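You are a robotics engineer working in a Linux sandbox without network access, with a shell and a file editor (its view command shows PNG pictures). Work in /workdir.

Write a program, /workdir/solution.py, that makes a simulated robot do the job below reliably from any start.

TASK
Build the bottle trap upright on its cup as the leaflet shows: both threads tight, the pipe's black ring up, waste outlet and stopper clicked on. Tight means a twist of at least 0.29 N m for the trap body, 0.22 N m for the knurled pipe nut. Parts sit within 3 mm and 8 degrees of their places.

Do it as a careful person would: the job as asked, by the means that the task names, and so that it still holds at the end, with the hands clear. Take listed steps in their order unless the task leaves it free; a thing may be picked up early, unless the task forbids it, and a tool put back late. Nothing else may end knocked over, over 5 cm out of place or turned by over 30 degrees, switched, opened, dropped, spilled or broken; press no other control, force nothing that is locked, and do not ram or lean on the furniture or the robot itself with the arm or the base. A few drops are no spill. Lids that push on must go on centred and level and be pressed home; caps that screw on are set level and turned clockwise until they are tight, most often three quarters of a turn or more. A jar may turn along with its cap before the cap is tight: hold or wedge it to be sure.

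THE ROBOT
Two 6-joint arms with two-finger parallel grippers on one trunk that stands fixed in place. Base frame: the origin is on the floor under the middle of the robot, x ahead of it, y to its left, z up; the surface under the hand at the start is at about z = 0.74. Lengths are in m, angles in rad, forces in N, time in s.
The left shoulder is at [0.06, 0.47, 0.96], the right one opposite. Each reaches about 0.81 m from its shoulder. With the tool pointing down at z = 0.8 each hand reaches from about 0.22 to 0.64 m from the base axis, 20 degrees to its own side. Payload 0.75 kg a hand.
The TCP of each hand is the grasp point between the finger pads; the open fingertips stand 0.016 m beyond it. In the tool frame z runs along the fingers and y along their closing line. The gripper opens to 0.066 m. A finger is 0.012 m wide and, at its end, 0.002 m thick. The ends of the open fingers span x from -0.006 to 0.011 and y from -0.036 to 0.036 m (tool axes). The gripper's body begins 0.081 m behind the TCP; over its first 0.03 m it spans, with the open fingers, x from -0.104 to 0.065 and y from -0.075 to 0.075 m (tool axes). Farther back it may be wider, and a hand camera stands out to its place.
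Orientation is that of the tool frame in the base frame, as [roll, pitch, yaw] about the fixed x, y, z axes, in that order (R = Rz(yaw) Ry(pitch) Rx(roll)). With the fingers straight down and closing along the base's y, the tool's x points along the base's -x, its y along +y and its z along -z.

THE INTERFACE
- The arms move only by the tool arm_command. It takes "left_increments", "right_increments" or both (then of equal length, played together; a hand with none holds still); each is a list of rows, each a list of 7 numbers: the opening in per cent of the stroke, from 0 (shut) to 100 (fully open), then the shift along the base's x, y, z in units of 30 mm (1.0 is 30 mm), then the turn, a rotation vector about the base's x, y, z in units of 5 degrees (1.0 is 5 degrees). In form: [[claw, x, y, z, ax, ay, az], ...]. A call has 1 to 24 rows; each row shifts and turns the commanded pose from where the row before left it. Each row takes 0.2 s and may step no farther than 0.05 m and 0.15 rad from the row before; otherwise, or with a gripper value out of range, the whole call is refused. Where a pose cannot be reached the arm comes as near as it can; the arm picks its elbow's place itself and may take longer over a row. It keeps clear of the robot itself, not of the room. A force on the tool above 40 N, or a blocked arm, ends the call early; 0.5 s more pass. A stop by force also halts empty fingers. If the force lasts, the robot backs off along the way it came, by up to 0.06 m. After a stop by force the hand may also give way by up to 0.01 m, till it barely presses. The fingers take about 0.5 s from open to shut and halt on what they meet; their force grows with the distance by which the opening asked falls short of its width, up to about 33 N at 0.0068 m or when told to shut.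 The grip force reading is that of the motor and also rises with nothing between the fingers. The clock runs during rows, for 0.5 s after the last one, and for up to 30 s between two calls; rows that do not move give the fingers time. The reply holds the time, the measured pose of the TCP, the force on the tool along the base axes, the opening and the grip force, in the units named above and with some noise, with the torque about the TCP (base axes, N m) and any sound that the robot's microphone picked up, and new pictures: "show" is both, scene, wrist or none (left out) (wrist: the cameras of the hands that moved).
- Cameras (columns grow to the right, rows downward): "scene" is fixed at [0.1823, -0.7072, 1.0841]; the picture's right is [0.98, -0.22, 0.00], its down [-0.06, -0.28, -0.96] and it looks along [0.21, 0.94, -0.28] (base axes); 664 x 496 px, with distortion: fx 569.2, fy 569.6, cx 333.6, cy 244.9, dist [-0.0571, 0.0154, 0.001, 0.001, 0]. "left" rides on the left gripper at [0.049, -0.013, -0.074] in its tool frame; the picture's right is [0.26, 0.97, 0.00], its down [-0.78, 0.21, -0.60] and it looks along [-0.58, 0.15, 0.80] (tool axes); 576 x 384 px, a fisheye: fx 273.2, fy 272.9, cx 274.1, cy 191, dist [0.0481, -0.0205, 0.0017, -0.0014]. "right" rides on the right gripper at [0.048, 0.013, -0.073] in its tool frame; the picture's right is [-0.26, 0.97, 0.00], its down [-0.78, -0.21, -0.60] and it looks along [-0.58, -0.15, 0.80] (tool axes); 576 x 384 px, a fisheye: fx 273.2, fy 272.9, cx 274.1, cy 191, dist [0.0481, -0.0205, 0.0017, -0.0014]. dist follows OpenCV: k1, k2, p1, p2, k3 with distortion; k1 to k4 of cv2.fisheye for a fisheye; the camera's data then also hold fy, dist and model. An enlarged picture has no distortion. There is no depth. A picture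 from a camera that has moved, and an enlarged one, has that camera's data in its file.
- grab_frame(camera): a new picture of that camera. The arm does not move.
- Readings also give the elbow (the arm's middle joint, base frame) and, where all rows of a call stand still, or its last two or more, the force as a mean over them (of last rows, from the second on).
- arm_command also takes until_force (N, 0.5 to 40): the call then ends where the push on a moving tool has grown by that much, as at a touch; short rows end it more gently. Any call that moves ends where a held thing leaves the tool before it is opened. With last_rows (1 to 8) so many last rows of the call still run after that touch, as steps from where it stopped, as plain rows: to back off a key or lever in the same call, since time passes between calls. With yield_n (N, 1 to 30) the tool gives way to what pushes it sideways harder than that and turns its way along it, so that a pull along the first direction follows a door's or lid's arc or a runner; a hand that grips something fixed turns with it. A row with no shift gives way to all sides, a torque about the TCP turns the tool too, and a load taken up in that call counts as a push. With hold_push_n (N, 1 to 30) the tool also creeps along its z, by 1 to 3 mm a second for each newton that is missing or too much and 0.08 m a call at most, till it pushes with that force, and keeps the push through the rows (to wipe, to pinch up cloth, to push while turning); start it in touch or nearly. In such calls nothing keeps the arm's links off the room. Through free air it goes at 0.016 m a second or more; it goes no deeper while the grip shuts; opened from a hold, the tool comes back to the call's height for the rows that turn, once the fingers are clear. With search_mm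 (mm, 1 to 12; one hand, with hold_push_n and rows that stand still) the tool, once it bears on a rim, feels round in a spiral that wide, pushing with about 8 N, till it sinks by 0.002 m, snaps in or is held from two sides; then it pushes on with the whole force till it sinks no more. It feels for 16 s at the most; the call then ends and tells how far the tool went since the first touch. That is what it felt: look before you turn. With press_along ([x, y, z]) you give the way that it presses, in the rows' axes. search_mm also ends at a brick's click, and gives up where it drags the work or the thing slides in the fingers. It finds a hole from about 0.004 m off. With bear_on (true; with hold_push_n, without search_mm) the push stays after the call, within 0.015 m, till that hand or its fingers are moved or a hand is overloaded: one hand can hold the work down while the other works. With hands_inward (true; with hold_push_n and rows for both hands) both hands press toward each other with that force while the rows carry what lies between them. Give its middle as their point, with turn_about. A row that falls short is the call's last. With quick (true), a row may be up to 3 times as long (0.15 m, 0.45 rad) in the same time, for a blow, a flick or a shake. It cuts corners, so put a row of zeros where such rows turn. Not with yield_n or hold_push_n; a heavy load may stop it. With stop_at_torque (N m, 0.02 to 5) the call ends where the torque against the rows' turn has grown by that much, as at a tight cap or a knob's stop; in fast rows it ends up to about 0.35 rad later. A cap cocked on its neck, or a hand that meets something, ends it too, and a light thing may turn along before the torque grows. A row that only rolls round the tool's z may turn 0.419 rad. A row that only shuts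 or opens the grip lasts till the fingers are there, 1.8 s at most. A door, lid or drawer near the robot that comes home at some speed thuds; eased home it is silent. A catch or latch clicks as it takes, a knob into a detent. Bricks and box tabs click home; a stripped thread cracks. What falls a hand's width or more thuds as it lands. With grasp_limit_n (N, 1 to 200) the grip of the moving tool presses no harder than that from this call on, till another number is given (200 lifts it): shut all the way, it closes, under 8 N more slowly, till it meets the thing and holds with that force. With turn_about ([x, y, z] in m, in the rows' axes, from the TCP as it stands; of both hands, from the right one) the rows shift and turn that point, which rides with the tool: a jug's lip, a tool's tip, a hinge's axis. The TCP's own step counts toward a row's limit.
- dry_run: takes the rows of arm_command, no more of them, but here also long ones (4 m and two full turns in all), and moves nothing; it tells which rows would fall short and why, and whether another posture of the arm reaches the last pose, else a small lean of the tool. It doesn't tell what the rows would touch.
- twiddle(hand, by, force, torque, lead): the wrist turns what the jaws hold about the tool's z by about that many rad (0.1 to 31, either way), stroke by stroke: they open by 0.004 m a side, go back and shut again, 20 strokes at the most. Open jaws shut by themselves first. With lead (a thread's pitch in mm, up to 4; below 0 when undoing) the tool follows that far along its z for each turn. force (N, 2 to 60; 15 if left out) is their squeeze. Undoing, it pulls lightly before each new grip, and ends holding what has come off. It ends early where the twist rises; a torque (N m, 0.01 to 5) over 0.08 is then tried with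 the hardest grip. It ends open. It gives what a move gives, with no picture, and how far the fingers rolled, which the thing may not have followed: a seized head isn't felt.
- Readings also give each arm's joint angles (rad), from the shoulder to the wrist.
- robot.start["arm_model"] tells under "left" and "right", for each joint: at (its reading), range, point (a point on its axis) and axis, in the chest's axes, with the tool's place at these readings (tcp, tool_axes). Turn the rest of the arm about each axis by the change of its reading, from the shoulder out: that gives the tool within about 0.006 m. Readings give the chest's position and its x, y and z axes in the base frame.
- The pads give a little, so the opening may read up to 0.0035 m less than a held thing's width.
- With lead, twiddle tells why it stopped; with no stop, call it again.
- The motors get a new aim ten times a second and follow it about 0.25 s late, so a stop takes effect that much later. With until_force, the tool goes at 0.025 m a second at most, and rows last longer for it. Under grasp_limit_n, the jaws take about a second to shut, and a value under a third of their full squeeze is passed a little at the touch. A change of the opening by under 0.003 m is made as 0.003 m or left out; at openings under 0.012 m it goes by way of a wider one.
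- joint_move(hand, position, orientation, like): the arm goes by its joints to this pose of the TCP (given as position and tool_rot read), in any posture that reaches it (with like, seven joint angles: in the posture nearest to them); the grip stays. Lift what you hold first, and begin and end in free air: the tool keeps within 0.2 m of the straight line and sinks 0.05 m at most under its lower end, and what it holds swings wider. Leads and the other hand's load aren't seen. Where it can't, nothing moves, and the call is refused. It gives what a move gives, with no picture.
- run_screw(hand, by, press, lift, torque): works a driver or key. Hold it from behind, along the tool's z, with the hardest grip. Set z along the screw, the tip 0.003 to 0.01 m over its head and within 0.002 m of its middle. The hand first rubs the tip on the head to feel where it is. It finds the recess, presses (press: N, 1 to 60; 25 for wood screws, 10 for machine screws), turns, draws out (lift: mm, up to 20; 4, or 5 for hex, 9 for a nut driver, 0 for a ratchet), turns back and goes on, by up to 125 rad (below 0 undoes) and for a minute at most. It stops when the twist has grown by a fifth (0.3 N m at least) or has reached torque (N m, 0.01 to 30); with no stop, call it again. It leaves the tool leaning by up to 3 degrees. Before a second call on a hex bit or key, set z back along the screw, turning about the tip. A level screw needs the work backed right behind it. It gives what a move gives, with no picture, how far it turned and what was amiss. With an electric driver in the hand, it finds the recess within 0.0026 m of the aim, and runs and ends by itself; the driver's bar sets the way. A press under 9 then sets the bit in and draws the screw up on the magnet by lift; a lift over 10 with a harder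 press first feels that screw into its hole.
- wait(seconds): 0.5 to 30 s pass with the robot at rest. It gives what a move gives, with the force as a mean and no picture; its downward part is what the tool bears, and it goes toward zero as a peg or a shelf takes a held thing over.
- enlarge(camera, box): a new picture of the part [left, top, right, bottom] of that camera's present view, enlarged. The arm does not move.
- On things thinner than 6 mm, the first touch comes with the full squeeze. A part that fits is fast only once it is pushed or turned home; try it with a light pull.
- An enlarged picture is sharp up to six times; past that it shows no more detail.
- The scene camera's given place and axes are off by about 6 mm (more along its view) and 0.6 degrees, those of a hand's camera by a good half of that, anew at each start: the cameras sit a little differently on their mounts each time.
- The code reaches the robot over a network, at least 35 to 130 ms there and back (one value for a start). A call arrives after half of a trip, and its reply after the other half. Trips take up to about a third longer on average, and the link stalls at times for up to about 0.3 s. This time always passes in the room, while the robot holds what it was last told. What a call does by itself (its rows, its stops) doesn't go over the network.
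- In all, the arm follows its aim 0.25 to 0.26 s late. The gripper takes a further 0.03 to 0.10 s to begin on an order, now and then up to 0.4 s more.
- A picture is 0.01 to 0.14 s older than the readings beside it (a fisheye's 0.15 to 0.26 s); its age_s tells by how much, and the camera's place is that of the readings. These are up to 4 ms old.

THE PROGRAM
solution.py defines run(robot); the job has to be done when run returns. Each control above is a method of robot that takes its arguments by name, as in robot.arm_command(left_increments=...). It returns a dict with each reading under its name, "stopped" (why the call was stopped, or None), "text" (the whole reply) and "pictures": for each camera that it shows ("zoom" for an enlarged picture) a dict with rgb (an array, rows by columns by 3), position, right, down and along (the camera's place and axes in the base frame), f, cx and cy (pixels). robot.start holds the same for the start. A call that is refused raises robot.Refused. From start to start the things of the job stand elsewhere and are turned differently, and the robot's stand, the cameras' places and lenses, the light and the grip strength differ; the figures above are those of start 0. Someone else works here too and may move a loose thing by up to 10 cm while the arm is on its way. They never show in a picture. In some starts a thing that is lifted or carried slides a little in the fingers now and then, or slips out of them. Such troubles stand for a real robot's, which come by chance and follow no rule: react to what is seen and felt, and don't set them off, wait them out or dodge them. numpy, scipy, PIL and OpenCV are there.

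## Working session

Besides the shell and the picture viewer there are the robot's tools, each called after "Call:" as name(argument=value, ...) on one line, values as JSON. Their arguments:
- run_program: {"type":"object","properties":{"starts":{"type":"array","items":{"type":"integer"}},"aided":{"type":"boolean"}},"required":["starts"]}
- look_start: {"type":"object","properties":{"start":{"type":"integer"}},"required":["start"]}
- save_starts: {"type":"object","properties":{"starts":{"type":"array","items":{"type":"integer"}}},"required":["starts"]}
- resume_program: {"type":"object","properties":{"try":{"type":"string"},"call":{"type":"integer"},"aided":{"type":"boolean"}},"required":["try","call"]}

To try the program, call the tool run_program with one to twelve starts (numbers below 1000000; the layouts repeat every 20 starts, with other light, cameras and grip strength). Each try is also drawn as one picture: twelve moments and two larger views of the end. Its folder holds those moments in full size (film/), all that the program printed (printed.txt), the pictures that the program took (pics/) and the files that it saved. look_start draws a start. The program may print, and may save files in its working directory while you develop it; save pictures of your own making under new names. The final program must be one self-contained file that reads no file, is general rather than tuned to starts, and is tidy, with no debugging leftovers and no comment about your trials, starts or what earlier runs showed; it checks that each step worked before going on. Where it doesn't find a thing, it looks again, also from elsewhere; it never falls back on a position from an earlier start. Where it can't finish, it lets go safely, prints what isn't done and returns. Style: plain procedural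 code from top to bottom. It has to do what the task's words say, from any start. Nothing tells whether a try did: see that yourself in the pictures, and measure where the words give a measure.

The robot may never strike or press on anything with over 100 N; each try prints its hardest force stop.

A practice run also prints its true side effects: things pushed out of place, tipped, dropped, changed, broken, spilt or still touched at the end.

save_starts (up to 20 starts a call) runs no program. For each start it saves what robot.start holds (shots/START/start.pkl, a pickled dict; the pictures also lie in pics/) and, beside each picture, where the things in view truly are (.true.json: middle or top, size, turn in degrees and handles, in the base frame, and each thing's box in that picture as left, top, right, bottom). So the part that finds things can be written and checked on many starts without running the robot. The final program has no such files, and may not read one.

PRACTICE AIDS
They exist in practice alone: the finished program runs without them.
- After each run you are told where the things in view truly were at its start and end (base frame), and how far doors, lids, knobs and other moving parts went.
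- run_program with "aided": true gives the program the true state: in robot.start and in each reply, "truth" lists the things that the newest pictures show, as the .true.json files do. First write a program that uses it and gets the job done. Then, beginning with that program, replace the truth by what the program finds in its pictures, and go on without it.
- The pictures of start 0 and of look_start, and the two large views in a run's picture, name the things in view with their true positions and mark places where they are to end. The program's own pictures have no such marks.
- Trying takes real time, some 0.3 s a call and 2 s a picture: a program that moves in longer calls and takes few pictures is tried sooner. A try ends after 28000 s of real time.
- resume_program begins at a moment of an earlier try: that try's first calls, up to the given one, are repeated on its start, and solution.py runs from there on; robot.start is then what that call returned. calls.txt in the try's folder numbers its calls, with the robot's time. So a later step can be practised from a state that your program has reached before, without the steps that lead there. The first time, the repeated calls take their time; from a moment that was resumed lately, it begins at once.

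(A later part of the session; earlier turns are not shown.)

```bash
cd /workdir && wc -l dev/p?_*.py && cat dev/p6_job.py
```

```text
   30 dev/p1_geo.py
   93 dev/p2_shapes.py
  373 dev/p3_vis.py
  384 dev/p4_mot.py
  223 dev/p5_see.py
  753 dev/p6_job.py
 1856 total


def set_up(robot):
    for store in (state, things, missing, fallen, attempts):
        store.clear()
    state.update(robot=robot, reading=robot.start)
    for hand in HANDS:
        set_up_arm(hand)
    for hand in HANDS:
        anchor(hand)
        calibrate_mount(hand)


def holder_points(site):
    return site + UP * HOLD_HEIGHT + (bare_hand(WIDE) - HOLD_POINT) @ leaning("right", site, HOLD_TILT).T


def in_holders_way(site, room):
    """The loose parts that leave less than this room to the hand that holds the cup at a site."""
    points = holder_points(site)
    return {name for name, thing in things.items() if name != "cup" and clearance(points, [thing]) < min(room, clearance(points, []))}


def table_grid(xs, ys):
    """Places on the table, and how far each lies outside the left and the right tray."""
    places = np.stack(np.meshgrid(xs, ys, TABLE), -1).reshape(-1, 3)
    beyond = np.array([np.abs((places - middle) @ axes.T) - TRAY_HALF for middle, axes in state["trays"]])
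    return places, np.linalg.norm(np.maximum(beyond, 0), axis=2) + np.minimum(beyond.max(2), 0)


def choose_site(gone):
    """The place on the bare table that both arms reach best, with room for the hand that holds the cup once these parts are gone."""
    here = things["cup"]["base"]
    sites, outside = table_grid(here[0] + 0.004 * np.arange(-75, 50), here[1] + 0.004 * np.arange(-90, 75))
    way = np.linalg.norm((sites - here)[:, :2], axis=1)
    front = max(0.32, 0.03 + min(middle[0] - np.abs(axes[:, 0]) @ TRAY_HALF for middle, axes in state["trays"]))
    free = (outside.min(0) > 0.04) & (sites[:, 0] > front - 0.005 * (way < 0.001)) & (reach("right", sites) < 0.735) & (reach("left", sites) < 0.56)
    for name, thing in things.items():
        free &= (name == "cup") | (np.linalg.norm(sites - thing["base"], axis=1) > 0.08)
    if not free.any():
        raise LookupError("there is no free place that both hands reach")
    cost = np.maximum(reach("right", sites) - 0.13, reach("left", sites)) + 0.1 * way - 0.012 * (way < 0.001)
    return min(zip(sites[free], cost[free]), key=lambda pair: pair[1] + 0.06 * len(in_holders_way(pair[0], 0.012) - set(gone)))[0]


def free_spots(name, hand):
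    """Places where a hand can set a part down out of the way and in reach of the part's own hand, the best first:
    where it stood at first, between the trays, and on or beside the right one."""
    spots, outside = table_grid(np.arange(0.3, 0.52, 0.015), np.arange(-0.3, 0.4, 0.015))
    (left, _), (right, _) = state["trays"]
    spots[outside[1] < 0, 2] = TRAY_FLOOR
    between = (right[1] < spots[:, 1]) & (spots[:, 1] < left[1])
    free = (outside[1] < -0.04) | ((outside.min(0) > 0.04) & (between | (outside[1] < 0.07)))
    others, hands = [thing for key, thing in things.items() if key != name], {hand, GRIPS[name]["hand"]}
    holder = holder_points(things["cup"]["base"]) if "cup" in things and name != "cup" else np.ones((1, 3))

    def merit(spot):
        rooms = [clearance(holder, [standing(name, spot)]), *(np.linalg.norm(spot - thing["base"]) - 0.06 for thing in others)]
        rooms += [clearance(spot + UP * 0.02 + (HAND_BODY @ leaning(owner, spot, 0.8).T), others) for owner in hands]
        beyond = max(reach(owner, spot) - REACH[owner] + 0.065 for owner in hands)
        return min(*rooms, 0.03) - max(beyond, 0) - 0.02 * abs(reach(hand, spot) - 0.42) + spot[2] - TABLE

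    spots = sorted([state["homes"][name], *spots[free]], key=merit, reverse=True)
    return sorted(spots[:60], key=lambda spot: ease_at(name, spot) < 0.7) + spots[60:]


def watch(hand, height):
    """Take an open hand to its post beside the trap, from where it sees this height from the side."""
    foot = things["cup"]["base"]
    post = foot + UP * max(height + 0.025, 0.11) - outward(hand, foot) * (0.13 if hand == "left" else 0.18)
    points = bare_hand(WIDE) @ leaning(hand, post, 0.55).T
    while clearance(post + points, things.values()) < 0.02 and post[2] < TABLE + 0.26:
        post = post + UP * 0.02
    arms[hand]["opening"] = WIDE
    if np.linalg.norm(pose(hand)[0] - post) > 0.03 or reading(hand, "finger_gap") < WIDE - 0.005:
        travel(hand, TCP, upright(0.55), post)


def find_trap(hand, height):
    """See the trap from a hand's post, and search for it if it is not where it was."""
    watch(hand, height)
    if see(hand, "cup", 0.015, 0.004) is None:
        find_again(hand, things["cup"])
        if not is_upright(things["cup"]):
            raise LookupError("the trap has been knocked over")
        watch(hand, height)
        see(hand, "cup")


def gauge(part, trap, feet, span, trust):
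    """Where a part's foot lies from the trap's foot, and the part as the first hand sees it; feet holds where each hand that is to look last saw the trap's foot."""
    eyes = list(feet)
    offset = part["base"] - feet[eyes[0]]
    level = np.clip(height_of(trap), offset[2], offset[2] + height_of(part))
    weight, depth = np.diag([trust, trust, 0.002]), max(0.004, 0.66 * span)
    total, views, first = weight @ offset, 0, None
    for hand in eyes:
        view, lower = look_at(hand, feet[hand] + UP * level, 0.05), {**trap, "base": feet[hand]}
        upper = fit(view, {**part, "base": feet[hand] + offset}, [lower], span, depth, 0.04)
        lower = fit(view, lower, [upper], span, depth, 0.012)
        if upper["match"] < 0.47 or ("pipe" not in part["parts"] and not colour_fits(view, upper, [lower])):
            continue
        if hand == eyes[0]:
            first = upper
        if lower["match"] > 0.45 and lower["count"] > (200 if len(eyes) > 1 else 100):
            feet[hand] = lower["base"] + (upper["base"] - lower["base"]) @ lower["axis"] * (lower["axis"] - UP)
            ray = unit(upper["base"] - view["at"])
            across_ray = (np.eye(3) - 0.95 * np.outer(ray, ray)) * min(1, upper["match"] / 0.7, lower["match"] / 0.7) ** 4
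            weight, total, views = weight + across_ray, total + across_ray @ (upper["base"] - feet[hand]), views + 1
            offset = np.linalg.solve(weight, total)
    return (offset if views else None), first


def grip_of(name):
    """How a thing is held; the trap is taken by the body's neck once that is on."""
    parts = things[name]["parts"]
    if name == "cup" and "body" in parts:
        return {**GRIPS["body"], "height": parts["body"] + GRIPS["body"]["height"]}
    return GRIPS[name]


def tilt_merits(name, base):
    """How well, up to 1, each tilt of the right hand leaves it room on its way to a part that stands here and lets it reach over the trap."""
    grip, merits = GRIPS[name], {}
    at = base + UP * grip["height"]
    over = things["cup"]["base"] + UP * (height_of(things["cup"]) + 0.02 + grip["height"])
    others = [thing for key, thing in things.items() if key != name]
    for tilt in np.radians([45, 50, 40, 35, 30, 25, 20]):
        tool = leaning("right", at, tilt)
        tcp = at - tool @ grip["point"]
        room = min(tcp[2] + (HAND_BODY @ tool[2]).min() - TRAY_RIM, approach_room(tcp, tool, others))
        elbow = solve("right", np.r_[joints("right")[:5], 0], np.array(grip["point"]), upright(tilt), over)[2]
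        merits[tilt] = min(room / 0.012, (elbow - 0.2) / 0.55, 1)
    return merits


def best_tilt(name):
    """The tilt with which the right hand is to take a part; one that was tried before counts less."""
    merits = tilt_merits(name, things[name]["base"])
    tilt = max(merits, key=lambda tilt: merits[tilt] - 0.2 * attempts[name, tilt])
    attempts[name, tilt] += 1
    return tilt


def ease_at(name, base):
    """How well, up to 1, a part's own hand can take it where it stands here."""
    hand = GRIPS[name]["hand"]
    if reach(hand, base) > REACH[hand]:
        return -math.inf
    return max(tilt_merits(name, base).values()) if hand == "right" else 1


def is_handy(name):
    """Whether a part stands upright where its own hand can take it well, or as well as can be had."""
    ease = ease_at(name, things[name]["base"]) if is_upright(things[name]) else -math.inf
    return ease > 0.65 or ease > max(0.2, ease_at(name, free_spots(name, GRIPS[name]["hand"])[0]) - 0.2) or ease > 0 and attempts[name, "set down"] > 1


def holds(hand, gap):
    return abs(reading(hand, "finger_gap") - gap) < min(0.004, 0.6 * gap)


def approach(name, grip, axis):
    """Bring the open fingers round a thing, looking at it on the way; tells whether it stayed in its place."""
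    hand, point = grip["hand"], np.array(grip["point"])
    tilt = math.atan2(-axis[0], -axis[2])
    for back, span, stray in ((0.11, 0.03, 0.04), (0.04, 0.012, 0.012)):
        thing = things[name]
        goal = thing["base"] + thing["axis"] * grip["height"]
        arms[hand]["opening"] = WIDE if back > 0.1 or tilt else grip["open"]
        travel(hand, point, axis, goal - leaning(hand, goal, tilt)[:, 2] * back)
        off = see(hand, name, span)
        if off is None:
            find_again(hand, thing)
        if off is None or off > stray:
            return False
    goal = things[name]["base"] + things[name]["axis"] * grip["height"]
    move(hand, point, axis, goal, speed=0.01)
    settle(hand, point, axis, goal)
    return True


def hold(hand, name, grip):
    """Note that a hand has gripped a thing, and see how it sits in the fingers."""
    thing = things.pop(name)
    thing.pop("seen", None)
    arms[hand].update(held={**in_tool(hand, thing), "gripped": True}, grip=grip, origin=thing["base"])
    check_hold(hand, 0.005)


def take(name):
    """Pick a thing up in the grip in which it is put on."""
    for _ in range(6):
        stand_up(name)
        grip = grip_of(name)
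        hand, axis = grip["hand"], upright(best_tilt(name) if grip["hand"] == "right" else 0.0)
        if not approach(name, grip, axis):
            continue
        set_grip(hand, 0.0)
        if holds(hand, grip["gap"]):
            break
        set_grip(hand, grip["open"])
        retreat(hand, 0.05)
    else:
        raise LookupError(f"the {name} could not be gripped")
    hold(hand, name, grip)
    move(hand, arms[hand]["held"]["base"], axis, arms[hand]["origin"] + UP * 0.025, speed=0.015)
    check_hold(hand, 0.008)


def check_hold(hand, span):
    """Make sure that a thing is still in the fingers, and see where it is in them."""
    if not holds(hand, arms[hand]["grip"]["gap"]):
        raise RuntimeError(f"the {hand} hand has lost what it held")
    guess = in_room(hand, arms[hand]["held"])
    found = fit(look(hand, guess, span), guess, (), span, 0.004)
    if found["match"] > 0.5:
        arms[hand]["held"] = in_tool(hand, found)


def carry(hand, foot, speed=None, learn=True):
    """Bring the foot of what a hand holds to a place, upright."""
    held = arms[hand]["held"]
    if speed is None:
        travel(hand, held["base"], held["axis"], foot)
    else:
        move(hand, held["base"], held["axis"], foot, speed=speed, learn=learn)


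def release(hand):
    set_grip(hand, arms[hand]["grip"]["open"])
    thing, arms[hand]["held"] = in_room(hand, arms[hand]["held"]), None
    return {key: thing[key] for key in ("parts", "base", "axis")}


def put_down(hand, foot):
    """Stand what a hand holds on the table or a tray."""
    carry(hand, foot + UP * 0.025)
    check_hold(hand, 0.008)
    carry(hand, foot + UP * 0.005, 0.01)
    carry(hand, foot - UP * 0.0015, 0.004, False)
    thing = release(hand)
    things[name_of(thing)] = {"parts": thing["parts"], "base": np.r_[thing["base"][:2], foot[2]], "axis": UP}
    retreat(hand, 0.05)


def approach_room(at, tool, obstacles, gap=WIDE):
    """How far an open hand keeps from some things on its way along its fingers to a pose."""
    points = at + bare_hand(gap) @ tool.T
    return min(clearance(points - tool[:, 2] * back, obstacles) for back in np.linspace(0, 0.11, 8))


def hover(hand, at, tool):
    """The posture from which a hand can go along its fingers to a pose, and lift from there; None if there is none."""
    q = posture(hand, TCP, at - tool[:, 2] * 0.08, tool)
    if q is None or any(posture(hand, TCP, at + UP * rise, tool, q) is None for rise in (-0.01, 0.025, 0.12)):
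        return None
    return q


def setting_pitch(held):
    """The pitch of a hand at which a thing held this way is most nearly upright on the table while the hand stays off it."""
    def merit(pitch):
        tool = pitched(heading(0), pitch)
        floor = lowest(placed(held, TCP, tool))
        room = min((HAND_BODY @ tool[2]).min() - 0.016, (FINGER @ tool[2]).min() - 0.002) - floor
        return held["axis"] @ tool[2] + 100 * min(room, 0)

    return max(np.radians(np.arange(-70, 71)), key=merit)


def pinch_place(thing, height, tool):
    """Where the fingers go to pinch a thing at this height of its axis without touching the table."""
    place = thing["base"] + height * thing["axis"]
    return place + UP * max(lowest(thing) + 0.0025 - place[2] - ((FINGER - PINCH_POINT) @ tool[2]).min(), 0)


def best_pinch(name):
    """The hand, grip and tool axes with which a part, as it lies, can be reached and turned most nearly upright."""
    thing, ways = things[name], []
    others = [neighbour for key, neighbour in things.items() if key != name]
    azimuths = math.atan2(thing["axis"][1], thing["axis"][0]) + np.radians(np.arange(0, 360, 30))
    for azimuth, pitch in itertools.product(azimuths, np.radians(np.arange(-50, 56, 5))):
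        tool = pitched(heading(azimuth), pitch)
        side, part = ("foot", name) if tool[:, 2] @ thing["axis"] > 0 else ("top", list(thing["parts"])[-1])
        for rank, (way_in, height, width) in enumerate(PINCHES.get(part, ())):
            if way_in != side or abs(tool[:, 1] @ thing["axis"]) > 0.13:
                continue
            grip = {"height": thing["parts"][part] + height, "gap": width - 0.0015, "open": min(WIDE, 2 * EXTENTS[part][0] + 0.016)}
            at = pinch_place(thing, grip["height"], tool) - tool @ PINCH_POINT
            room = min(at[2] + (HAND_BODY @ tool[2]).min() - TRAY_RIM, approach_room(at, tool, others, grip["open"]))
            held = placed(thing, -tool.T @ at, tool.T)
            tilt = math.acos(min(held["axis"] @ upright(setting_pitch(held)), 1))
            for hand in (hand for hand in HANDS if room > 0.002 and not arms[hand]["held"]):
                key = name, hand, rank, pitch
                ease = heading(azimuth) @ outward(hand, at) + 3 * (hand == GRIPS[name]["hand"]) - abs(pitch) - rank // 2 - 3 * attempts[key]
                ways.append((min(room, 0.015) * 15 - tilt + 0.04 * ease, hand, grip, tool, at, key))
    for _, hand, grip, tool, at, key in sorted(ways, key=lambda way: -way[0]):
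        q = hover(hand, at, tool)
        if q is not None:
            attempts[key] += 1
            return hand, grip, tool, q
    raise LookupError(f"the {name} lies where no hand can take it")


def pinch(name):
< truncated lines 314-427 >
...lg.norm(state["site"] - things["cup"]["base"]) < 0.015


def set_on(name):
    """Centre a held part over the trap by both cameras, lower it on and let it go."""
    hand, at, trap = GRIPS[name]["hand"], FITS_AT[name], things["cup"]
    feet, span, low = dict.fromkeys((hand, other(hand)), trap["base"]), 0.012, False
    state["snapped"] = False
    away = (in_room(hand, arms[hand]["held"])["base"] - trap["base"]) * [1, 1, 0]
    if name == "body" and np.linalg.norm(away) > 0.13:
        carry(hand, trap["base"] + unit(away) * 0.1 + UP * 0.03)
    carry(hand, trap["base"] + UP * (height_of(trap) + 0.02))
    for _ in range(12):
        if not holds(hand, GRIPS[name]["gap"]):
            raise RuntimeError(f"the {hand} hand has lost the {name}")
        felt = in_room(hand, arms[hand]["held"])["base"] - feet[hand]
        offset, seen = gauge(in_room(hand, arms[hand]["held"]), trap, feet, span, 0.02)
        if offset is None and not low:
            raise RuntimeError(f"the {name} is not seen over the trap")
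        if low and at["release"] and offset is not None:
            offset[2] = felt[2]
        elif seen:
            arms[hand]["held"] = in_tool(hand, seen)
        held, miss, span = arms[hand]["held"], math.inf if offset is None else math.hypot(*offset[:2]), 0.005
        feet[hand] = in_room(hand, held)["base"] - (felt if offset is None else offset)
        if at["release"]:
            deep = max(at["release"], at["mouth"] - 0.0055)
            if low and (miss < 0.003 or name == "body") and felt[2] < (deep + at["mouth"]) / 2:
                break
        else:
            deep = at["mouth"] + 0.002 - (TIPS - held["base"]) @ held["axis"]
            if low and miss < 0.0015 and -0.0014 < offset[2] - deep < 0.002:
                break
        low = miss < (0.0015 if at["release"] else 0.002) and offset[2] < at["mouth"] + 0.008 and not (low and at["release"])
        goal = feet[hand] + UP * (deep if low else at["mouth"] + 0.005)
        if low and at["release"]:
            path = plan(hand, joints(hand), held["base"], held["axis"], feet[hand] + UP * (at["mouth"] + 0.002), speed=0.004)
            follow(hand, path + plan(hand, path[-1], held["base"], held["axis"], goal, speed=0.003), False)
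        else:
            carry(hand, goal, 0.004 if low else 0.008)
            settle(hand, held["base"], held["axis"], goal, 0.0011, 0.0012 if low else 0.002, 3)
    else:
        raise RuntimeError(f"the {name} would not go on")
    if at["release"] and deep > at["release"]:
        carry(hand, feet[hand] + UP * at["release"], 0.007, False)
    release(hand)
    trap["parts"] = {**trap["parts"], name: at["rest"]}
    retreat(hand, 0.05)


def trap_without(*names):
    trap = things["cup"]
    return {"parts": {name: height for name, height in trap["parts"].items() if name not in names}, "base": trap["base"], "axis": trap["axis"]}


def inspect(name, eyes, height, span):
    """The offset of a part on the trap from the trap's foot; None if it is not seen near this height."""
    trap = trap_without(name, "washer") if name == "nut" else trap_without(name)
    return gauge(standing(name, trap["base"] + UP * height), trap, dict.fromkeys(eyes, trap["base"]), span, 0.1)[0]


def find_askew(hand, name):
    """A part that hangs askew on the trap, as a hand's camera sees it; None if it is not there."""
    trap, at = trap_without(name), FITS_AT[name]
    view = look_at(hand, trap["base"] + UP * at["mouth"], 0.055)
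    trap = fit(view, trap, (), 0.006, 0.004, 0.012)
    heights = np.arange(at["mouth"], max(at["rest"], at["mouth"] - 0.035), -0.008)
    axes = [unit(UP + lean * heading(angle)) for lean in (0.22, 0.45) for angle in np.arange(16) * math.pi / 8]
    fits = [fit(view, {**standing(name, trap["base"] + UP * height), "axis": axis}, [trap], 0.008, 0.004, 0.15) for height in heights for axis in axes]
    good = [found for found in fits if found["match"] > 0.7 and found["count"] > 120 and colour_fits(view, found, [trap])]
    return max(good, key=lambda found: found["match"], default=None)


def stroke_down(name):
    """Push a ring that has caught on its way down to its seat, with a fingertip on either side."""
    at, (radius, height) = FITS_AT[name], EXTENTS[name]
    arms["left"]["opening"] = 2 * radius - 0.0045
    foot = over_trap(TIP_MIDDLE, at["mouth"] + 0.025, 0.0)
    move("left", TIP_MIDDLE, upright(0), foot + UP * (at["mouth"] + 0.008), speed=0.008)
    settle("left", TIP_MIDDLE, upright(0), foot + UP * (at["mouth"] + 0.008), 0.0008)
    move("left", TIP_MIDDLE, upright(0), foot + UP * (at["rest"] + height + 0.003), speed=0.003, learn=False)
    set_grip("left", WIDE)
    retreat("left", 0.06)


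def seated(name):
    """Whether a part that was let go has come to rest in its place; if not, it is helped down or found again."""
    hand, at = GRIPS[name]["hand"], FITS_AT[name]
    watch(hand, at["mouth"])
    for height in np.linspace(at["rest"], at["mouth"], 2 + int((at["mouth"] - at["rest"]) / 0.022)):
        offset = inspect(name, (hand, other(hand)), height, 0.012)
        if offset is not None:
            break
    if offset is not None and offset[2] < at["rest"] + at["slack"] and math.hypot(*offset[:2]) < 0.005:
        if name in THREADS:
            things["cup"]["parts"][name] = offset[2]
        see(hand, "cup", 0.01, 0.0)
        return True
    foot = things["cup"]["base"]
    seen = find_askew(hand, name) or (None if offset is None else standing(name, foot + offset))
    if seen and not at["release"] and seen["base"][2] - foot[2] < at["mouth"] - 0.002:
        stroke_down(name)
        return False
    things["cup"] = trap_without(name)
    fallen.add(name)
    if seen:
        things[name] = seen
    else:
        find_again(hand, standing(name, foot))
    return False


def add(name):
    """Put a part on the trap."""
    hand = GRIPS[name]["hand"]
    if name in things:
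        take(name)
    find_trap(other(hand), FITS_AT[name]["mouth"])
    if arms[hand]["held"]:
        set_on(name)
    return seated(name)


def over_trap(point, height, roll):
    """Bring the left fingertips over the trap's axis at this height; gives the foot of that axis as their camera sees it."""
    trap = things["cup"]
    travel("left", point, upright(0), trap["base"] + UP * height, roll)
    level = min(height, height_of(trap)) - 0.01
    found = fit(look_at("left", trap["base"] + UP * level, 0.05), trap, (), 0.007, 0.004, 0.02)
    if found["match"] < 0.42:
        raise RuntimeError("the trap is not seen under the hand")
    return np.r_[(found["base"] + found["axis"] * level)[:2], found["base"][2]]


def grip_top(name, roll):
    """Take the body by its neck, or the nut, from above; gives the joint angles at which the left hand is upright there."""
    foot = things["cup"]["parts"][name]
    goal = over_trap(TIPS, foot + EXTENTS[name][1] + 0.008, roll) + UP * (foot + THREADS[name]["height"])
    move("left", TIPS, upright(0), goal, speed=0.008)
    settle("left", TIPS, upright(0), goal, 0.001)
    set_grip("left", 0.0)
    if not holds("left", THREADS[name]["gap"]):
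        raise RuntimeError(f"the {name} is not between the fingers")
    return solve("left", joints("left"), TIPS, upright(0), pose("left", None, TIPS)[0])


def leave_top():
    things["cup"] = {"parts": things["cup"]["parts"], "base": np.r_[pose("left", None, TIPS)[0][:2], TABLE], "axis": UP}
    set_grip("left", WIDE)
    retreat("left", 0.02)


def twist(name, angle, force):
    """Turn a part clockwise while pressing the trap on the table, whose friction keeps the cup still until the thread is snug."""
    command = pushing("left", grip_top(name, -STROKE / 2), force)
    count = int(angle / 0.13) + 1
    play("left", [rolled("left", command, angle * np.clip(step / count, 0, 1)) for step in range(-1, count + 4)])
    leave_top()


def thread_left(name):
    """How far a part has still to sink on its thread."""
    parts = things["cup"]["parts"]
    watch("right", FITS_AT[name]["home"])
    offset = inspect(name, ("right",), parts[name], 0.007)
    if offset is None:
        raise RuntimeError(f"the {name} is not seen on the trap")
    parts[name] = offset[2]
    return offset[2] - FITS_AT[name]["home"]


def run_down(name):
    """Turn a part until it sinks no farther on its thread."""
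    left = thread_left(name)
    for _ in range(9):
        twist(name, STROKE, 14 if name == "body" else 12)
        before, left = left, thread_left(name)
        if left < 0.0018 and before - left < 0.5 * PITCH * STROKE / (2 * math.pi):
            return
    raise RuntimeError(f"the {name} does not run down its thread")


def aim_spout():
    """Spin the snug trap until its spout, seen from above, points away from the hand that is to hold the cup."""
    for _ in range(4):
        trap = things["cup"]
        travel("left", TCP, upright(0), trap["base"] + UP * 0.27)
        view = look("left", trap, 0.0)
        spout, away = find_spout(view, fit(view, trap, (), 0.008, 0.004, 0.012)), outward("right", trap["base"])
        angle = (math.atan2(np.cross(away, spout)[2], away @ spout) - 0.3) % (2 * math.pi)
        if angle < 1.0 or angle > 2 * math.pi - 0.9:
            return
        twist("nut" if "nut" in trap["parts"] else "body", angle, 7)
    raise RuntimeError("the spout could not be turned away")


def make_room():
    """Move the parts aside that stand where the hand is to hold the cup."""
    if arms["right"]["held"]:
        put_down("right", arms["right"]["origin"])
    for name in in_holders_way(things["cup"]["base"], 0.003):
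        take(name)
        put_down(GRIPS[name]["hand"], free_spots(name, GRIPS[name]["hand"])[0])
        attempts.clear()


def hold_cup():
    axis = upright(HOLD_TILT)
    for back in (0.13, 0.055):
        goal = things["cup"]["base"] + UP * HOLD_HEIGHT
        travel("right", HOLD_POINT, axis, goal - leaning("right", goal, HOLD_TILT)[:, 2] * back)
        if see("right", "cup", 0.01, 0.004) is None:
            raise RuntimeError("the trap is not seen")
    goal = things["cup"]["base"] + UP * HOLD_HEIGHT
    move("right", HOLD_POINT, axis, goal, speed=0.01)
    settle("right", HOLD_POINT, axis, goal, 0.0015, 0.002)
    set_grip("right", 0.0)
    if not holds("right", 2 * PROFILES["cup"][2, 0]):
        raise RuntimeError("the cup is not between the fingers")


def free_roll(name):
    """The roll of the left wrist from which it can turn a little way without meeting the hand that holds the cup."""
    goal = things["cup"]["base"] + UP * (things["cup"]["parts"][name] + THREADS[name]["height"])
    rolls = np.arange(-2.9, 2.95, 0.1)
    q = solve("left", np.r_[joints("left")[:5], 0], TIPS, upright(0), goal)
    gaps = path_clearance("left", [rolled("left", np.r_[q[:5], -arms["left"]["offset"][5]], roll) for roll in rolls])[:, 1]
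    return rolls[np.argmax([gaps[k:k + 7].min() for k in range(len(rolls) - 7)])]


def tighten(name):
    """Hold the cup and twist a snug part home; gives the greatest twist that the wrist read."""
    goal = THREADS[name]["twist"] + 0.12
    hold_cup()
    roll, peak = free_roll(name), 0.0
    for _ in range(3):
        command, angle, torque = pushing("left", grip_top(name, roll), 4), 0.0, 0.0
        while angle < 0.6 and torque < goal:
            angle += np.clip((goal + 0.03 - torque) / 4, 0.012, 0.07)
            play("left", [rolled("left", command, angle)] * 4)
            torque = abs(reading("left", "moment")[2])
            peak = max(peak, torque)
        play("left", [command_for("left", joints("left"))] * 2)
        leave_top()
        if peak >= goal:
            break
    retreat("left", 0.08)
    set_grip("right", WIDE)
    retreat("right", 0.09)
    return peak


def screw(name):
    """Screw the body or the nut tight."""
    make_room()
    find_trap("right", FITS_AT[name]["home"])
    run_down(name)
    aim_spout()
    if tighten(name) < THREADS[name]["twist"] + 0.06:
        return False
    things["cup"]["parts"][name] = FITS_AT[name]["home"]
    return True


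def press(name):
    """Press a part straight down with the left fingertips until it clicks."""
    point, at = TIP_MIDDLE, FITS_AT[name]
    top = at["rest"] + EXTENTS[name][1]
    if not state["snapped"]:
        find_trap("right", at["mouth"])
        arms["left"]["opening"] = CLICKS[name]
        goal = over_trap(point, top + 0.025, 0.0) + UP * top
        move("left", point, upright(0), goal + UP * 0.004, speed=0.01)
        settle("left", point, upright(0), goal + UP * 0.004, 0.001, 0.002)
        move("left", point, upright(0), goal, speed=0.004, learn=False)
        q = solve("left", joints("left"), point, upright(0), np.r_[goal[:2], pose("left", None, point)[0][2]])
        for force in range(4, 49, 4):
            play("left", [pushing("left", q, force)] * 4)
            if state["snapped"]:
                break
        retreat("left", 0.04)
    if state["snapped"]:
        things["cup"]["parts"][name] = at["home"]
    return state["snapped"]


def achieve(action, *arguments):
    """Try a step until it is seen to have worked, getting the hands clear after a mishap."""
    mishap = None
    for _ in range(8):
        try:
            if mishap:
                recover()
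            mishap = None
            if action(*arguments):
                return
        except (RuntimeError, ValueError, state["robot"].Refused) as trouble:
            mishap = trouble
    raise LookupError(mishap or "it did not work")


def clear_hands():
    """Put back what a hand still holds, and take both hands away."""
    for hand in HANDS:
        try:
            if arms[hand]["held"]:
                put_down(hand, arms[hand]["origin"])
            elif reading(hand, "grasp_force") > 5:
                set_grip(hand, WIDE)
                retreat(hand, 0.06)
            park(hand)
        except (RuntimeError, LookupError, state["robot"].Refused) as trouble:
            print(f"The {hand} hand is not clear: {trouble}.")


def run(robot):
    set_up(robot)
    steps = [
        ("find the parts", survey), ("stand the cup between the arms", shift_trap, ()), ("put on the seal", add, "seal"),
        ("put on the body", add, "body"), ("screw the body tight", screw, "body"), ("bring the trap into reach", shift_trap, ("pipe", "nut")),
        ("put in the pipe", add, "pipe"), ("put on the washer", add, "washer"), ("put on the nut", add, "nut"), ("screw the nut tight", screw, "nut"),
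        ("put on the outlet", add, "outlet"), ("click the outlet home", press, "outlet"), ("put in the sieve", add, "sieve"),
        ("put on the stopper", add, "stopper"), ("click the stopper home", press, "stopper"),
    ]
    while steps:
        try:
            achieve(*steps[0][1:])
        except LookupError as trouble:
            print(f"Stopped because {trouble}. Not done: {', '.join(step[0] for step in steps)}.")
            break
        steps.pop(0)
    else:
        print("The bottle trap is built.")
    clear_hands()
```

```bash
cd /workdir && sed -n 310,432p dev/p6_job.py
```

```text
    arms[hand]["opening"] = WIDE
    swing(hand, q)
    for back, span in ((0.035, 0.025), (0.0, 0.012)):
        thing = things[name]
        off = see(hand, name, span)
        if off is None or off > span:
            find_again(hand, thing)
            return None
        tool = turn(np.cross(thing["axis"], things[name]["axis"])) @ tool
        goal = pinch_place(things[name], grip["height"], tool) - tool[:, 2] * back
        arms[hand]["opening"] = grip["open"]
        glide(hand, PINCH_POINT, goal, tool)
    for _ in range(2):
        if np.linalg.norm(pose(hand, None, PINCH_POINT)[0] - goal) > 0.0015:
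            glide(hand, PINCH_POINT, goal, tool)
    set_grip(hand, 0.0)
    if not holds(hand, grip["gap"]):
        raise RuntimeError(f"the {name} is not between the fingers")
    hold(hand, name, grip)
    glide(hand, PINCH_POINT, goal + UP * 0.03, tool)
    check_hold(hand, 0.008)
    return hand


def setting_pose(hand):
    """A free spot, the tool axes with which a hand can set what it has pinched on it, and a posture above it.
    A part that cannot be stood up in this grip is laid, if it can be, so that the hand can come at it from its top."""
    held = arms[hand]["held"]
    pitch, spots = setting_pitch(held), free_spots(name_of(held), hand)
    stands = held["axis"] @ upright(pitch) > 0.98
    for choice, room, count in ((spots[:60], 0.015, 1 if stands else 2), (spots, 0.006, 1)):
        for spot in choice:
            out = outward(hand, spot)
            tools = [pitched(turn(UP * angle) @ out, pitch) for angle in np.radians(np.arange(0, 360, 30))]
            for tool in sorted(tools, key=lambda tool: (0.2 * tool[:, 0] - tool[:, 2]) @ out if stands else abs(tool[:, 2] @ out)):
                tool = turn(np.cross(tool @ held["axis"], UP)) @ tool if stands else tool
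                thing = placed(held, TCP, tool)
                at = spot - middle_of(thing) * [1, 1, 0] - UP * lowest(thing)
                visits = [(at, tool), (spot + UP * 0.02, pitched(across(UP, thing["axis"])[0], -0.7))][:count]
                if all(approach_room(*visit, things.values(), arms[hand]["grip"]["open"]) > room for visit in visits) and all(hover(hand, *visit) is not None for visit in visits):
                    return spot, tool, posture(hand, TCP, at + UP * 0.025, tool, hover(hand, at, tool))
    raise LookupError(f"there is no room to set the {name_of(held)} down")


def set_down(hand):
    """Set a pinched part down as nearly upright as the grip allows."""
    spot, tool, q = setting_pose(hand)
    swing(hand, q)
    check_hold(hand, 0.008)
    thing = in_room(hand, arms[hand]["held"])
    tool = turn(np.cross(thing["axis"], UP)) @ pose(hand)[1] if is_upright(thing) else tool
    thing = placed(arms[hand]["held"], TCP, tool)
    at = spot - middle_of(thing) * [1, 1, 0] - UP * lowest(thing)
    glide(hand, TCP, at + UP * 0.005, tool)
    glide(hand, TCP, at - UP * 0.001, tool, False)
    thing = things[name_of(thing)] = release(hand)
    glide(hand, TCP, at - tool[:, 2] * 0.06 + UP * 0.01, tool)
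    fallen.add(name_of(thing))
    attempts[name_of(thing), "set down"] += 1
    find_again(hand, thing)


def stand_up(name):
    """Get a part to stand upright where its own hand can take it."""
    for _ in range(6):
        if name not in PINCHES or is_handy(name):
            return
        hand = pinch(name)
        if hand:
            set_down(hand)
    raise LookupError(f"the {name} could not be stood up")


def recover():
    """After a mishap, get the hands clear and find again what is lost; a part lost over the trap is first looked for there."""
    for hand, arm in arms.items():
        if arm["held"] and holds(hand, arm["grip"]["gap"]):
            if "point" in arm["grip"]:
                carry(hand, in_room(hand, arm["held"])["base"] + UP * 0.02, 0.01)
            else:
                set_down(hand)
            continue
        if arm["held"]:
            lost = release(hand)
            name = name_of(lost)
            fallen.add(name)
            if name != "cup" and math.hypot(*(lost["base"] - things["cup"]["base"])[:2]) < 0.015:
                things["cup"]["parts"] = {**things["cup"]["parts"], name: FITS_AT[name]["rest"]}
            else:
                missing[name] = lost
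        else:
            set_grip(hand, WIDE)
        if pose(hand)[0][2] < TABLE + 0.25:
            withdraw(hand)
        arm["opening"] = WIDE
    for name, thing in list(missing.items()):
        find_again(GRIPS[name]["hand"], thing)


def shift_trap(gone):
    """Move the cup, with what is screwed on it, to where both hands can work on it."""
    if not arms["left"]["held"]:
        stand_up("cup")
        state["site"] = choose_site(gone)
        if np.linalg.norm(state["site"] - things["cup"]["base"]) < 0.015:
            return True
        park("right")
        take("cup")
    put_down("left", state["site"])
    find_trap("left", height_of(things["cup"]))
    return np.linalg.norm(state["site"] - things["cup"]["base"]) < 0.015


def set_on(name):
    """Centre a held part over the trap by both cameras, lower it on and let it go."""
    hand, at, trap = GRIPS[name]["hand"], FITS_AT[name], things["cup"]
    feet, span, low = dict.fromkeys((hand, other(hand)), trap["base"]), 0.012, False
    state["snapped"] = False
    away = (in_room(hand, arms[hand]["held"])["base"] - trap["base"]) * [1, 1, 0]
    if name == "body" and np.linalg.norm(away) > 0.13:
        carry(hand, trap["base"] + unit(away) * 0.1 + UP * 0.03)
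    carry(hand, trap["base"] + UP * (height_of(trap) + 0.02))
    for _ in range(12):
```

```bash
cd /workdir && cat dev/p4_mot.py
```

```text
def call(name, **arguments):
    reply = getattr(state["robot"], name)(**arguments)
    if "left_position" in reply:
        state["reading"] = reply
    if "snap" in str(reply.get("heard")):
        state["snapped"] = True
    return reply


def reading(hand, name):
    return state["reading"][hand + "_" + name]


def set_up_arm(hand):
    start = state["robot"].start
    model, chest, picture = start["arm_model"][hand], np.array(start["chest position"]), start["pictures"][hand]
    axes = np.delete(model["axis"], 2, 0)
    tool = Rotation.from_euler("xyz", start[hand + "_tool_rot"]).as_matrix()
    arms[hand] = {
        "home": np.delete(model["at"], 2), "range": np.delete(model["range"], 2, 0),
        "points": np.delete(model["point"], 2, 0) + chest, "axes": axes / np.linalg.norm(axes, axis=1)[:, None],
        "tcp": model["tcp"] + chest, "tool": nearest_rotation(np.transpose(model["tool_axes"])),
        "spin": np.sign(axes[5] @ model["tool_axes"][2]), "offset": np.zeros(6), "shift": np.zeros(3),
        "lag": np.r_[SAG, FRICTION], "doubt": np.diag([3e-3] * 6 + [1e-3] * 6) ** 2, "opening": WIDE, "held": None, "rows": 0,
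        "lens": {"size": picture["rgb"].shape[1::-1], **{key: picture[key] for key in ("model", "dist", "f", "fy", "cx", "cy")}},
        "eye": tool.T @ (np.array(picture["position"]) - start[hand + "_position"]),
        "eye_axes": nearest_rotation(tool.T @ np.transpose([picture["right"], picture["down"], picture["along"]])),
    }


def forward(hand, q):
    """Tool position, tool axes and Jacobian as the robot reckons them at these joint angles."""
    arm = arms[hand]
    rotation, shift, axes, points = np.eye(3), np.zeros(3), [], []
    for point, axis, step in zip(arm["points"], arm["axes"], turn(arm["axes"] * (q - arm["home"])[:, None])):
        axes.append(rotation @ axis)
        points.append(rotation @ point + shift)
        shift = shift + rotation @ (point - step @ point)
        rotation = rotation @ step
    tcp = rotation @ arm["tcp"] + shift
    return tcp, rotation @ arm["tool"], np.vstack([np.cross(axes, tcp - np.array(points)).T, np.transpose(axes)])


def joints(hand):
    """The joint readings, sharpened by the reading of the tool's pose."""
    q = np.delete(reading(hand, "joint angles"), 2)
    tcp, tool, jacobian = forward(hand, q)
    error = np.r_[reading(hand, "position") - tcp, turn_between(tool, Rotation.from_euler("xyz", reading(hand, "tool_rot")).as_matrix())]
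    weighted = jacobian.T * [16, 16, 16, 1, 1, 1]
    return q + np.linalg.solve(weighted @ jacobian + np.eye(6), weighted @ error)


def pose(hand, q=None, point=TCP):
    """Where a point of the tool truly is, the tool's true axes, and the Jacobian of that point."""
    tcp, tool, jacobian = forward(hand, (joints(hand) if q is None else q) + arms[hand]["offset"])
    jacobian[:3] += np.cross(jacobian[3:].T, tool @ point).T
    return tcp + arms[hand]["shift"] + tool @ point, tool, jacobian


def solve(hand, q, point, axis, goal, goal_axis=UP):
    """Joint angles that bring a point and an axis of the tool to their goals, the wrist's roll kept."""
    q = np.array(q, float)
    for _ in range(30):
        at, tool, jacobian = pose(hand, q, point)
        a = np.vstack([jacobian[:3, :5], 0.3 * np.cross(jacobian[3:, :5].T, tool @ axis).T])
        step = np.linalg.solve(a.T @ a + 1e-4 * np.eye(5), a.T @ np.r_[goal - at, 0.3 * (goal_axis - tool @ axis)])
        q[:5] += step * min(1, 0.4 / (np.abs(step).max() + 1e-12))
        q[2] = max(q[2], 0.2)
        if np.abs(step).max() < 3e-5:
            break
    return q


def lag_terms(hand, q, way):
    lever = np.ones(6)
    lever[1] = -forward(hand, q)[2][2, 1] / 0.45
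    return np.hstack([np.diag(lever), np.diag(-way * lever)])


def command_for(hand, q, way=np.zeros(6)):
    """The command under which the joints, moving this way, come to rest at q."""
    return q - lag_terms(hand, q, way) @ arms[hand]["lag"]


def anchor(hand):
    """Make the commanded pose known, which drifts over many rows, by a joint move to where the arm is."""
    q = command_for(hand, joints(hand))
    tcp, tool, _ = forward(hand, q)
    try:
        call("joint_move", hand=hand, position=tcp.tolist(), orientation=Rotation.from_matrix(tool).as_euler("xyz").tolist(), like=np.insert(q, 2, 0).tolist())
        arms[hand].update(command=q, rows=0)
    except state["robot"].Refused:
        arms[hand].update(command=q, rows=math.inf)


def play(hand, commands):
    """Send commanded joint angles as rows of tool increments."""
    arm = arms[hand]
    claw = float(np.clip(arm["opening"] / WIDE * 100, 0, 100))
    rows, reached = [], []
    last = arm["command"]
    before = forward(hand, last)
    for command in commands:
        goal = forward(hand, command)
        count = int(max(np.linalg.norm(goal[0] - before[0]) / 0.04, np.linalg.norm(turn_between(before[1], goal[1])) / 0.14)) + 1
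        for k in range(1, count + 1):
            reached.append(last + (command - last) * k / count)
            after = forward(hand, reached[-1])
            rows.append([claw, *((after[0] - before[0]) / 0.03).tolist(), *(np.degrees(turn_between(before[1], after[1])) / 5).tolist()])
            before = after
        last = command
    arm["rows"] += len(rows)
    for first in range(0, len(rows), 24):
        reply = call("arm_command", **{hand + "_increments": rows[first:first + 24]}, show="none")
        arm["command"] = reached[min(first + 24, len(rows)) - 1]
        if reply["stopped"]:
            arm["command"] = joints(hand)
            raise RuntimeError(f"the {hand} arm was stopped: {reply['stopped']}")
        if "out of reach" in reply["text"]:
            anchor(hand)
            raise RuntimeError(f"the {hand} arm cannot reach its goal")


def follow(hand, path, learn=True):
    """Lead the joints along a path, commanding each ahead by its sag and friction, and learn these from where they land."""
    arm, begin, commands = arms[hand], joints(hand), []
    mark, way = begin, np.zeros(6)
    for q, ahead in zip(path, path[1:] + path[-1:]):
        moving = np.abs(ahead - mark) > 0.001
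        mark, way = np.where(moving, q, mark), np.where(moving, np.sign(ahead - mark), way)
        commands.append(command_for(hand, q, way))
    play(hand, commands + commands[-1:])
    now = joints(hand)
    if learn and np.linalg.norm(pose(hand, now)[0] - pose(hand, path[-1])[0]) > 0.016:
        anchor(hand)
        raise RuntimeError(f"the {hand} hand is blocked")
    moved = (way != 0) & (np.abs(now - begin) > 0.001)
    if learn and moved.any():
        jacobian = forward(hand, now)[2] / SCATTER[:, None]
        scatter = np.linalg.inv(jacobian.T @ jacobian + np.eye(6) / 0.03 ** 2)
        travel = np.abs(now - begin)[:5].max()
        arm["doubt"][:6, :6] += scatter * (0.05 + 4 * travel) + np.eye(6) * (0.006 * travel) ** 2
        arm["doubt"][6:, 6:] += np.eye(6) * (0.002 * travel) ** 2
        terms = lag_terms(hand, now, way)[moved]
        gain = arm["doubt"] @ terms.T @ np.linalg.inv(terms @ arm["doubt"] @ terms.T + scatter[moved][:, moved] + np.eye(moved.sum()) * 0.0007 ** 2)
        arm["lag"] += gain @ np.clip(now - path[-1], -0.02, 0.02)[moved]
        arm["doubt"] -= gain @ terms @ arm["doubt"]


def upright(tilt):
    """The vertical in tool axes when the fingers point outward by this angle."""
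    return np.array([-math.sin(tilt), 0, -math.cos(tilt)])


def plan(hand, q, point, axis, goal, roll=None, speed=0.03):
    """Joint angles along a straight way of a point of the tool, starting and ending gently."""
    at, tool, _ = pose(hand, q, point)
    swing = Rotation.align_vectors([UP], [tool @ axis])[0].as_rotvec()
    first_roll = q[5]
    spin = 0 if roll is None else roll * arms[hand]["spin"] - arms[hand]["offset"][5] - q[5]
    count = int(1.5 * max(np.linalg.norm(goal - at) / speed, np.linalg.norm(swing) / 0.1, abs(spin) / 0.13)) + 2
    path = []
    for share in np.arange(1, count + 1) / count:
        share = share * share * (3 - 2 * share)
        q = solve(hand, np.r_[q[:5], first_roll + share * spin], point, axis, at + share * (goal - at), turn(share * swing) @ tool @ axis)
        path.append(q)
    if np.linalg.norm(pose(hand, q, point)[0] - goal) > 0.02:
        raise RuntimeError(f"the {hand} arm cannot reach its goal")
    return path


def move(hand, point, axis, goal, roll=None, speed=0.03, learn=True):
    """Bring a point of the tool straight to its goal, with an axis of the tool upright."""
    follow(hand, plan(hand, joints(hand), point, axis, goal, roll, speed), learn)


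def settle(hand, point, axis, goal, within=0.0012, within_height=0.0015, tries=3):
    """Correct the place of a point of the tool until it is near enough."""
    misses = []
    while True:
        error = goal - pose(hand, None, point)[0]
        misses.append(np.linalg.norm(error))
        if len(misses) > 2 and min(misses[-2:]) > 0.004:
            raise RuntimeError(f"the {hand} hand is blocked")
        if (math.hypot(*error[:2]) < within and abs(error[2]) < within_height) or (len(misses) > tries and misses[-1] < 0.003) or len(misses) > tries + 2:
            return
        move(hand, point, axis, goal, speed=0.008)


def retreat(hand, distance):
    at, tool, _ = pose(hand)
    move(hand, TCP, tool.T @ UP, at - tool[:, 2] * distance, speed=0.02)


def withdraw(hand):
    """Draw a hand back along its fingers, or up where it cannot go that way."""
    try:
        retreat(hand, 0.05)
    except RuntimeError:
        at, tool, _ = pose(hand)
        move(hand, TCP, tool.T @ UP, at + UP * 0.05, speed=0.02)


def set_grip(hand, opening):
    arms[hand]["opening"] = opening
    play(hand, [command_for(hand, joints(hand))] * 5)


def pushing(hand, q, force):
    """The command under which the tool, resting on something at q, presses straight down with this force."""
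    at, tool, jacobian = pose(hand, q)
    down = solve(hand, q, TCP, tool.T @ UP, at - UP * 0.01) - q
    return command_for(hand, q, np.where(np.abs(down) > 0.003, np.sign(down), 0)) - force * jacobian[2] / STIFFNESS


def rolled(hand, command, angle):
    return command + np.r_[np.zeros(5), arms[hand]["spin"] * angle]


def other(hand):
    return HANDS[1 - HANDS.index(hand)]


def reach(hand, at):
    return np.linalg.norm(at[..., :2] - arms[hand]["points"][0, :2], axis=-1)


def outward(hand, at):
    return unit(np.r_[(at - arms[hand]["points"][0])[:2], 0])


def pitched(out, tilt):
    """The axes of a tool whose fingers point down and, by this angle, along a level direction."""
    return np.transpose([-out * math.cos(tilt) - UP * math.sin(tilt), np.cross(UP, out), out * math.sin(tilt) - UP * math.cos(tilt)])


def leaning(hand, at, tilt):
    return pitched(outward(hand, at), tilt)


def bare_hand(gap):
    """Points spread over a hand whose fingers are this far apart, in tool axes."""
    fingers = np.vstack([FINGER, (FINGER[:-4] + FINGER[4:]) / 2]) + [0, gap / 2, 0]
    return np.vstack([HAND_BODY, fingers, fingers * [1, -1, 1]])


def hand_points(hand):
    """Points spread over a hand and what it holds, in tool axes."""
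    points, held = [bare_hand(reading(hand, "finger_gap"))], arms[hand]["held"]
    for name, base, axis in solids(held) if held else ():
        e1, e2 = across(axis, UP)
        radius, height = EXTENTS[name]
        points.append([base + z * axis + radius * (math.cos(angle) * e1 + math.sin(angle) * e2) for z in np.linspace(0, height, 4) for angle in np.arange(8) * math.pi / 4])
    return np.vstack(points)


def clearance(points, obstacles):
    """How far these points keep from the robot's trunk and from some things."""
    gaps = [np.linalg.norm(np.maximum(points[:, ::2] - TRUNK_EDGE, 0), axis=1).min()]
    for name, base, axis in (solid for thing in obstacles for solid in solids(thing)):
        radius, height = EXTENTS[name]
        along = (points - base) @ axis
        sideways = np.linalg.norm(points - base - along[:, None] * axis, axis=1)
        gaps.append(np.hypot(np.maximum(sideways - radius, 0), np.maximum(np.abs(along - height / 2) - height / 2, 0)).min())
    return min(gaps)


def path_clearance(hand, path):
    """For each pose of a path, how far a hand keeps from the trunk, the table and the things, and how far from the other hand."""
    at, tool, _ = pose(other(hand))
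    theirs, own = at + hand_points(other(hand)) @ tool.T, hand_points(hand)
    gaps = []
    for q in path:
        at, tool, _ = pose(hand, q)
        points = at + own @ tool.T
        gaps.append((min(clearance(points, things.values()), points[:, 2].min() - TABLE + 0.005), cdist(points, theirs).min()))
    return np.array(gaps)


def clearest(hand, ways):
    """Follow the first of some paths that is clear, or else the clearest; an idle hand that is in the way makes room."""
    tried = []
    for path in ways:
        gaps = path_clearance(hand, path).min(1)
        tried.append((gaps.min(), path[1:]))
        if gaps.min() > min(0.02, 0.8 * gaps[0], 0.8 * gaps[-1]):
            break
    if not tried:
        raise RuntimeError(f"the {hand} arm cannot reach its goal")
    path = max(tried, key=lambda way: way[0])[1]
    if path_clearance(hand, path)[:, 1].min() < 0.015 and reading(other(hand), "grasp_force") < 5 and not is_parked(other(hand)):
        retreat(other(hand), 0.08)
        follow(other(hand), plan(other(hand), joints(other(hand)), TCP, upright(0.2), PARKING[other(hand)], 0.0))
    follow(hand, path)


def straight_ways(hand, point, axis, goal, roll):
    """The straight path to a goal, then ever higher ones, as far as they leave the forearm unrolled."""
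    q = joints(hand)
    at, tool, _ = pose(hand, q, point)
    for rise in (None, 0.0, 0.015, 0.03, 0.06, 0.1, 0.15):
        path = [q]
        try:
            if rise is not None:
                top = max(at[2], goal[2]) + rise
                path += plan(hand, q, point, tool.T @ UP, np.r_[at[:2], top])
                path += plan(hand, path[-1], point, axis, np.r_[goal[:2], top], roll)
            path += plan(hand, path[-1], point, axis, goal, roll)
        except RuntimeError:
            return
        if np.abs(path)[:, 3].max() < 0.4:
            yield path


def posture(hand, point, goal, tool, near=None):
    """Joint angles, near given ones or with the plainest wrist, that put a point of the tool at a goal with these tool axes; None if there are none."""
    arm, found = arms[hand], []
    for q in [np.r_[joints(hand)[0], 0.3, 1.5, 0, pitch, 0] for pitch in (1.0, -0.5)] if near is None else [near]:
        q = solve(hand, q, TCP, UP, goal - tool @ point, tool[:, 2])
        q[5] += arm["spin"] * turn_between(pose(hand, q)[1], tool) @ tool[:, 2]
        q[5] = (q[5] + math.pi) % (2 * math.pi) - math.pi if near is None else q[5]
        at, axes, _ = pose(hand, q, point)
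        margin = np.minimum(q - arm["range"][:, 0], arm["range"][:, 1] - q).min()
        if np.linalg.norm(at - goal) < 0.002 and np.linalg.norm(turn_between(axes, tool)) < 0.02 and margin > (0.2 if near is None else 0.04):
            found.append(q)
    return min(found, key=lambda q: abs(q[3]), default=None)


def sweep(stops, step):
    """A path of joint angles through some stops, resting gently at each."""
    path = stops[:1]
    for first, last in zip(stops, stops[1:]):
        shares = np.linspace(0, 1, int(1.5 * (np.abs(last - first) * [1, 1, 1, 0.5, 0.5, 0.4]).max() / step) + 3)[1:]
        path += [first + share * share * (3 - 2 * share) * (last - first) for share in shares]
    return path


def raised(hand, q, height):
    """A posture with its tool lifted to this height, if it is lower and can be."""
    at, tool, _ = pose(hand, q)
    return posture(hand, TCP, np.r_[at[:2], height], tool, q) if at[2] < height else None


def joint_ways(hand, goal):
    """The direct path of the joints to a posture, then ever higher ones."""
    q = joints(hand)
    for top in (0, 0.1, 0.15, 0.2, 0.26, 0.32):
        stops = [q, raised(hand, q, TABLE + top), raised(hand, goal, TABLE + top), goal]
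        yield sweep([stop for stop in stops if stop is not None], 0.05)


def swing(hand, goal):
    """Take a hand to any posture by its joints, over whatever stands in the way."""
    clearest(hand, joint_ways(hand, goal))


def travel(hand, point, axis, goal, roll=0.0):
    """Like move, but over whatever stands in the straight way."""
    arm = arms[hand]
    if arm["rows"] > 80 and not arm["held"]:
        anchor(hand)
    end = solve(hand, np.r_[joints(hand)[0], 0.3, 1.5, 0, 0.8, roll * arm["spin"] - arm["offset"][5]], point, axis, goal)
    plain = abs(end[3]) < 0.4 and np.linalg.norm(pose(hand, end, point)[0] - goal) < 0.02
    clearest(hand, itertools.chain(straight_ways(hand, point, axis, goal, roll), joint_ways(hand, end) if plain else ()))


def glide(hand, point, goal, tool, learn=True):
    """Bring a point of the tool slowly to a goal nearby, with these tool axes."""
    q = posture(hand, point, goal, tool, joints(hand))
    if q is None:
        raise RuntimeError(f"the {hand} arm cannot reach its goal")
    follow(hand, sweep([joints(hand), q], 0.02)[1:], learn)


def is_parked(hand):
    return np.linalg.norm(pose(hand)[0] - PARKING[hand]) < 0.02


def park(hand):
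    arms[hand]["opening"] = WIDE
    if not is_parked(hand):
        travel(hand, TCP, upright(0.2), PARKING[hand])
```

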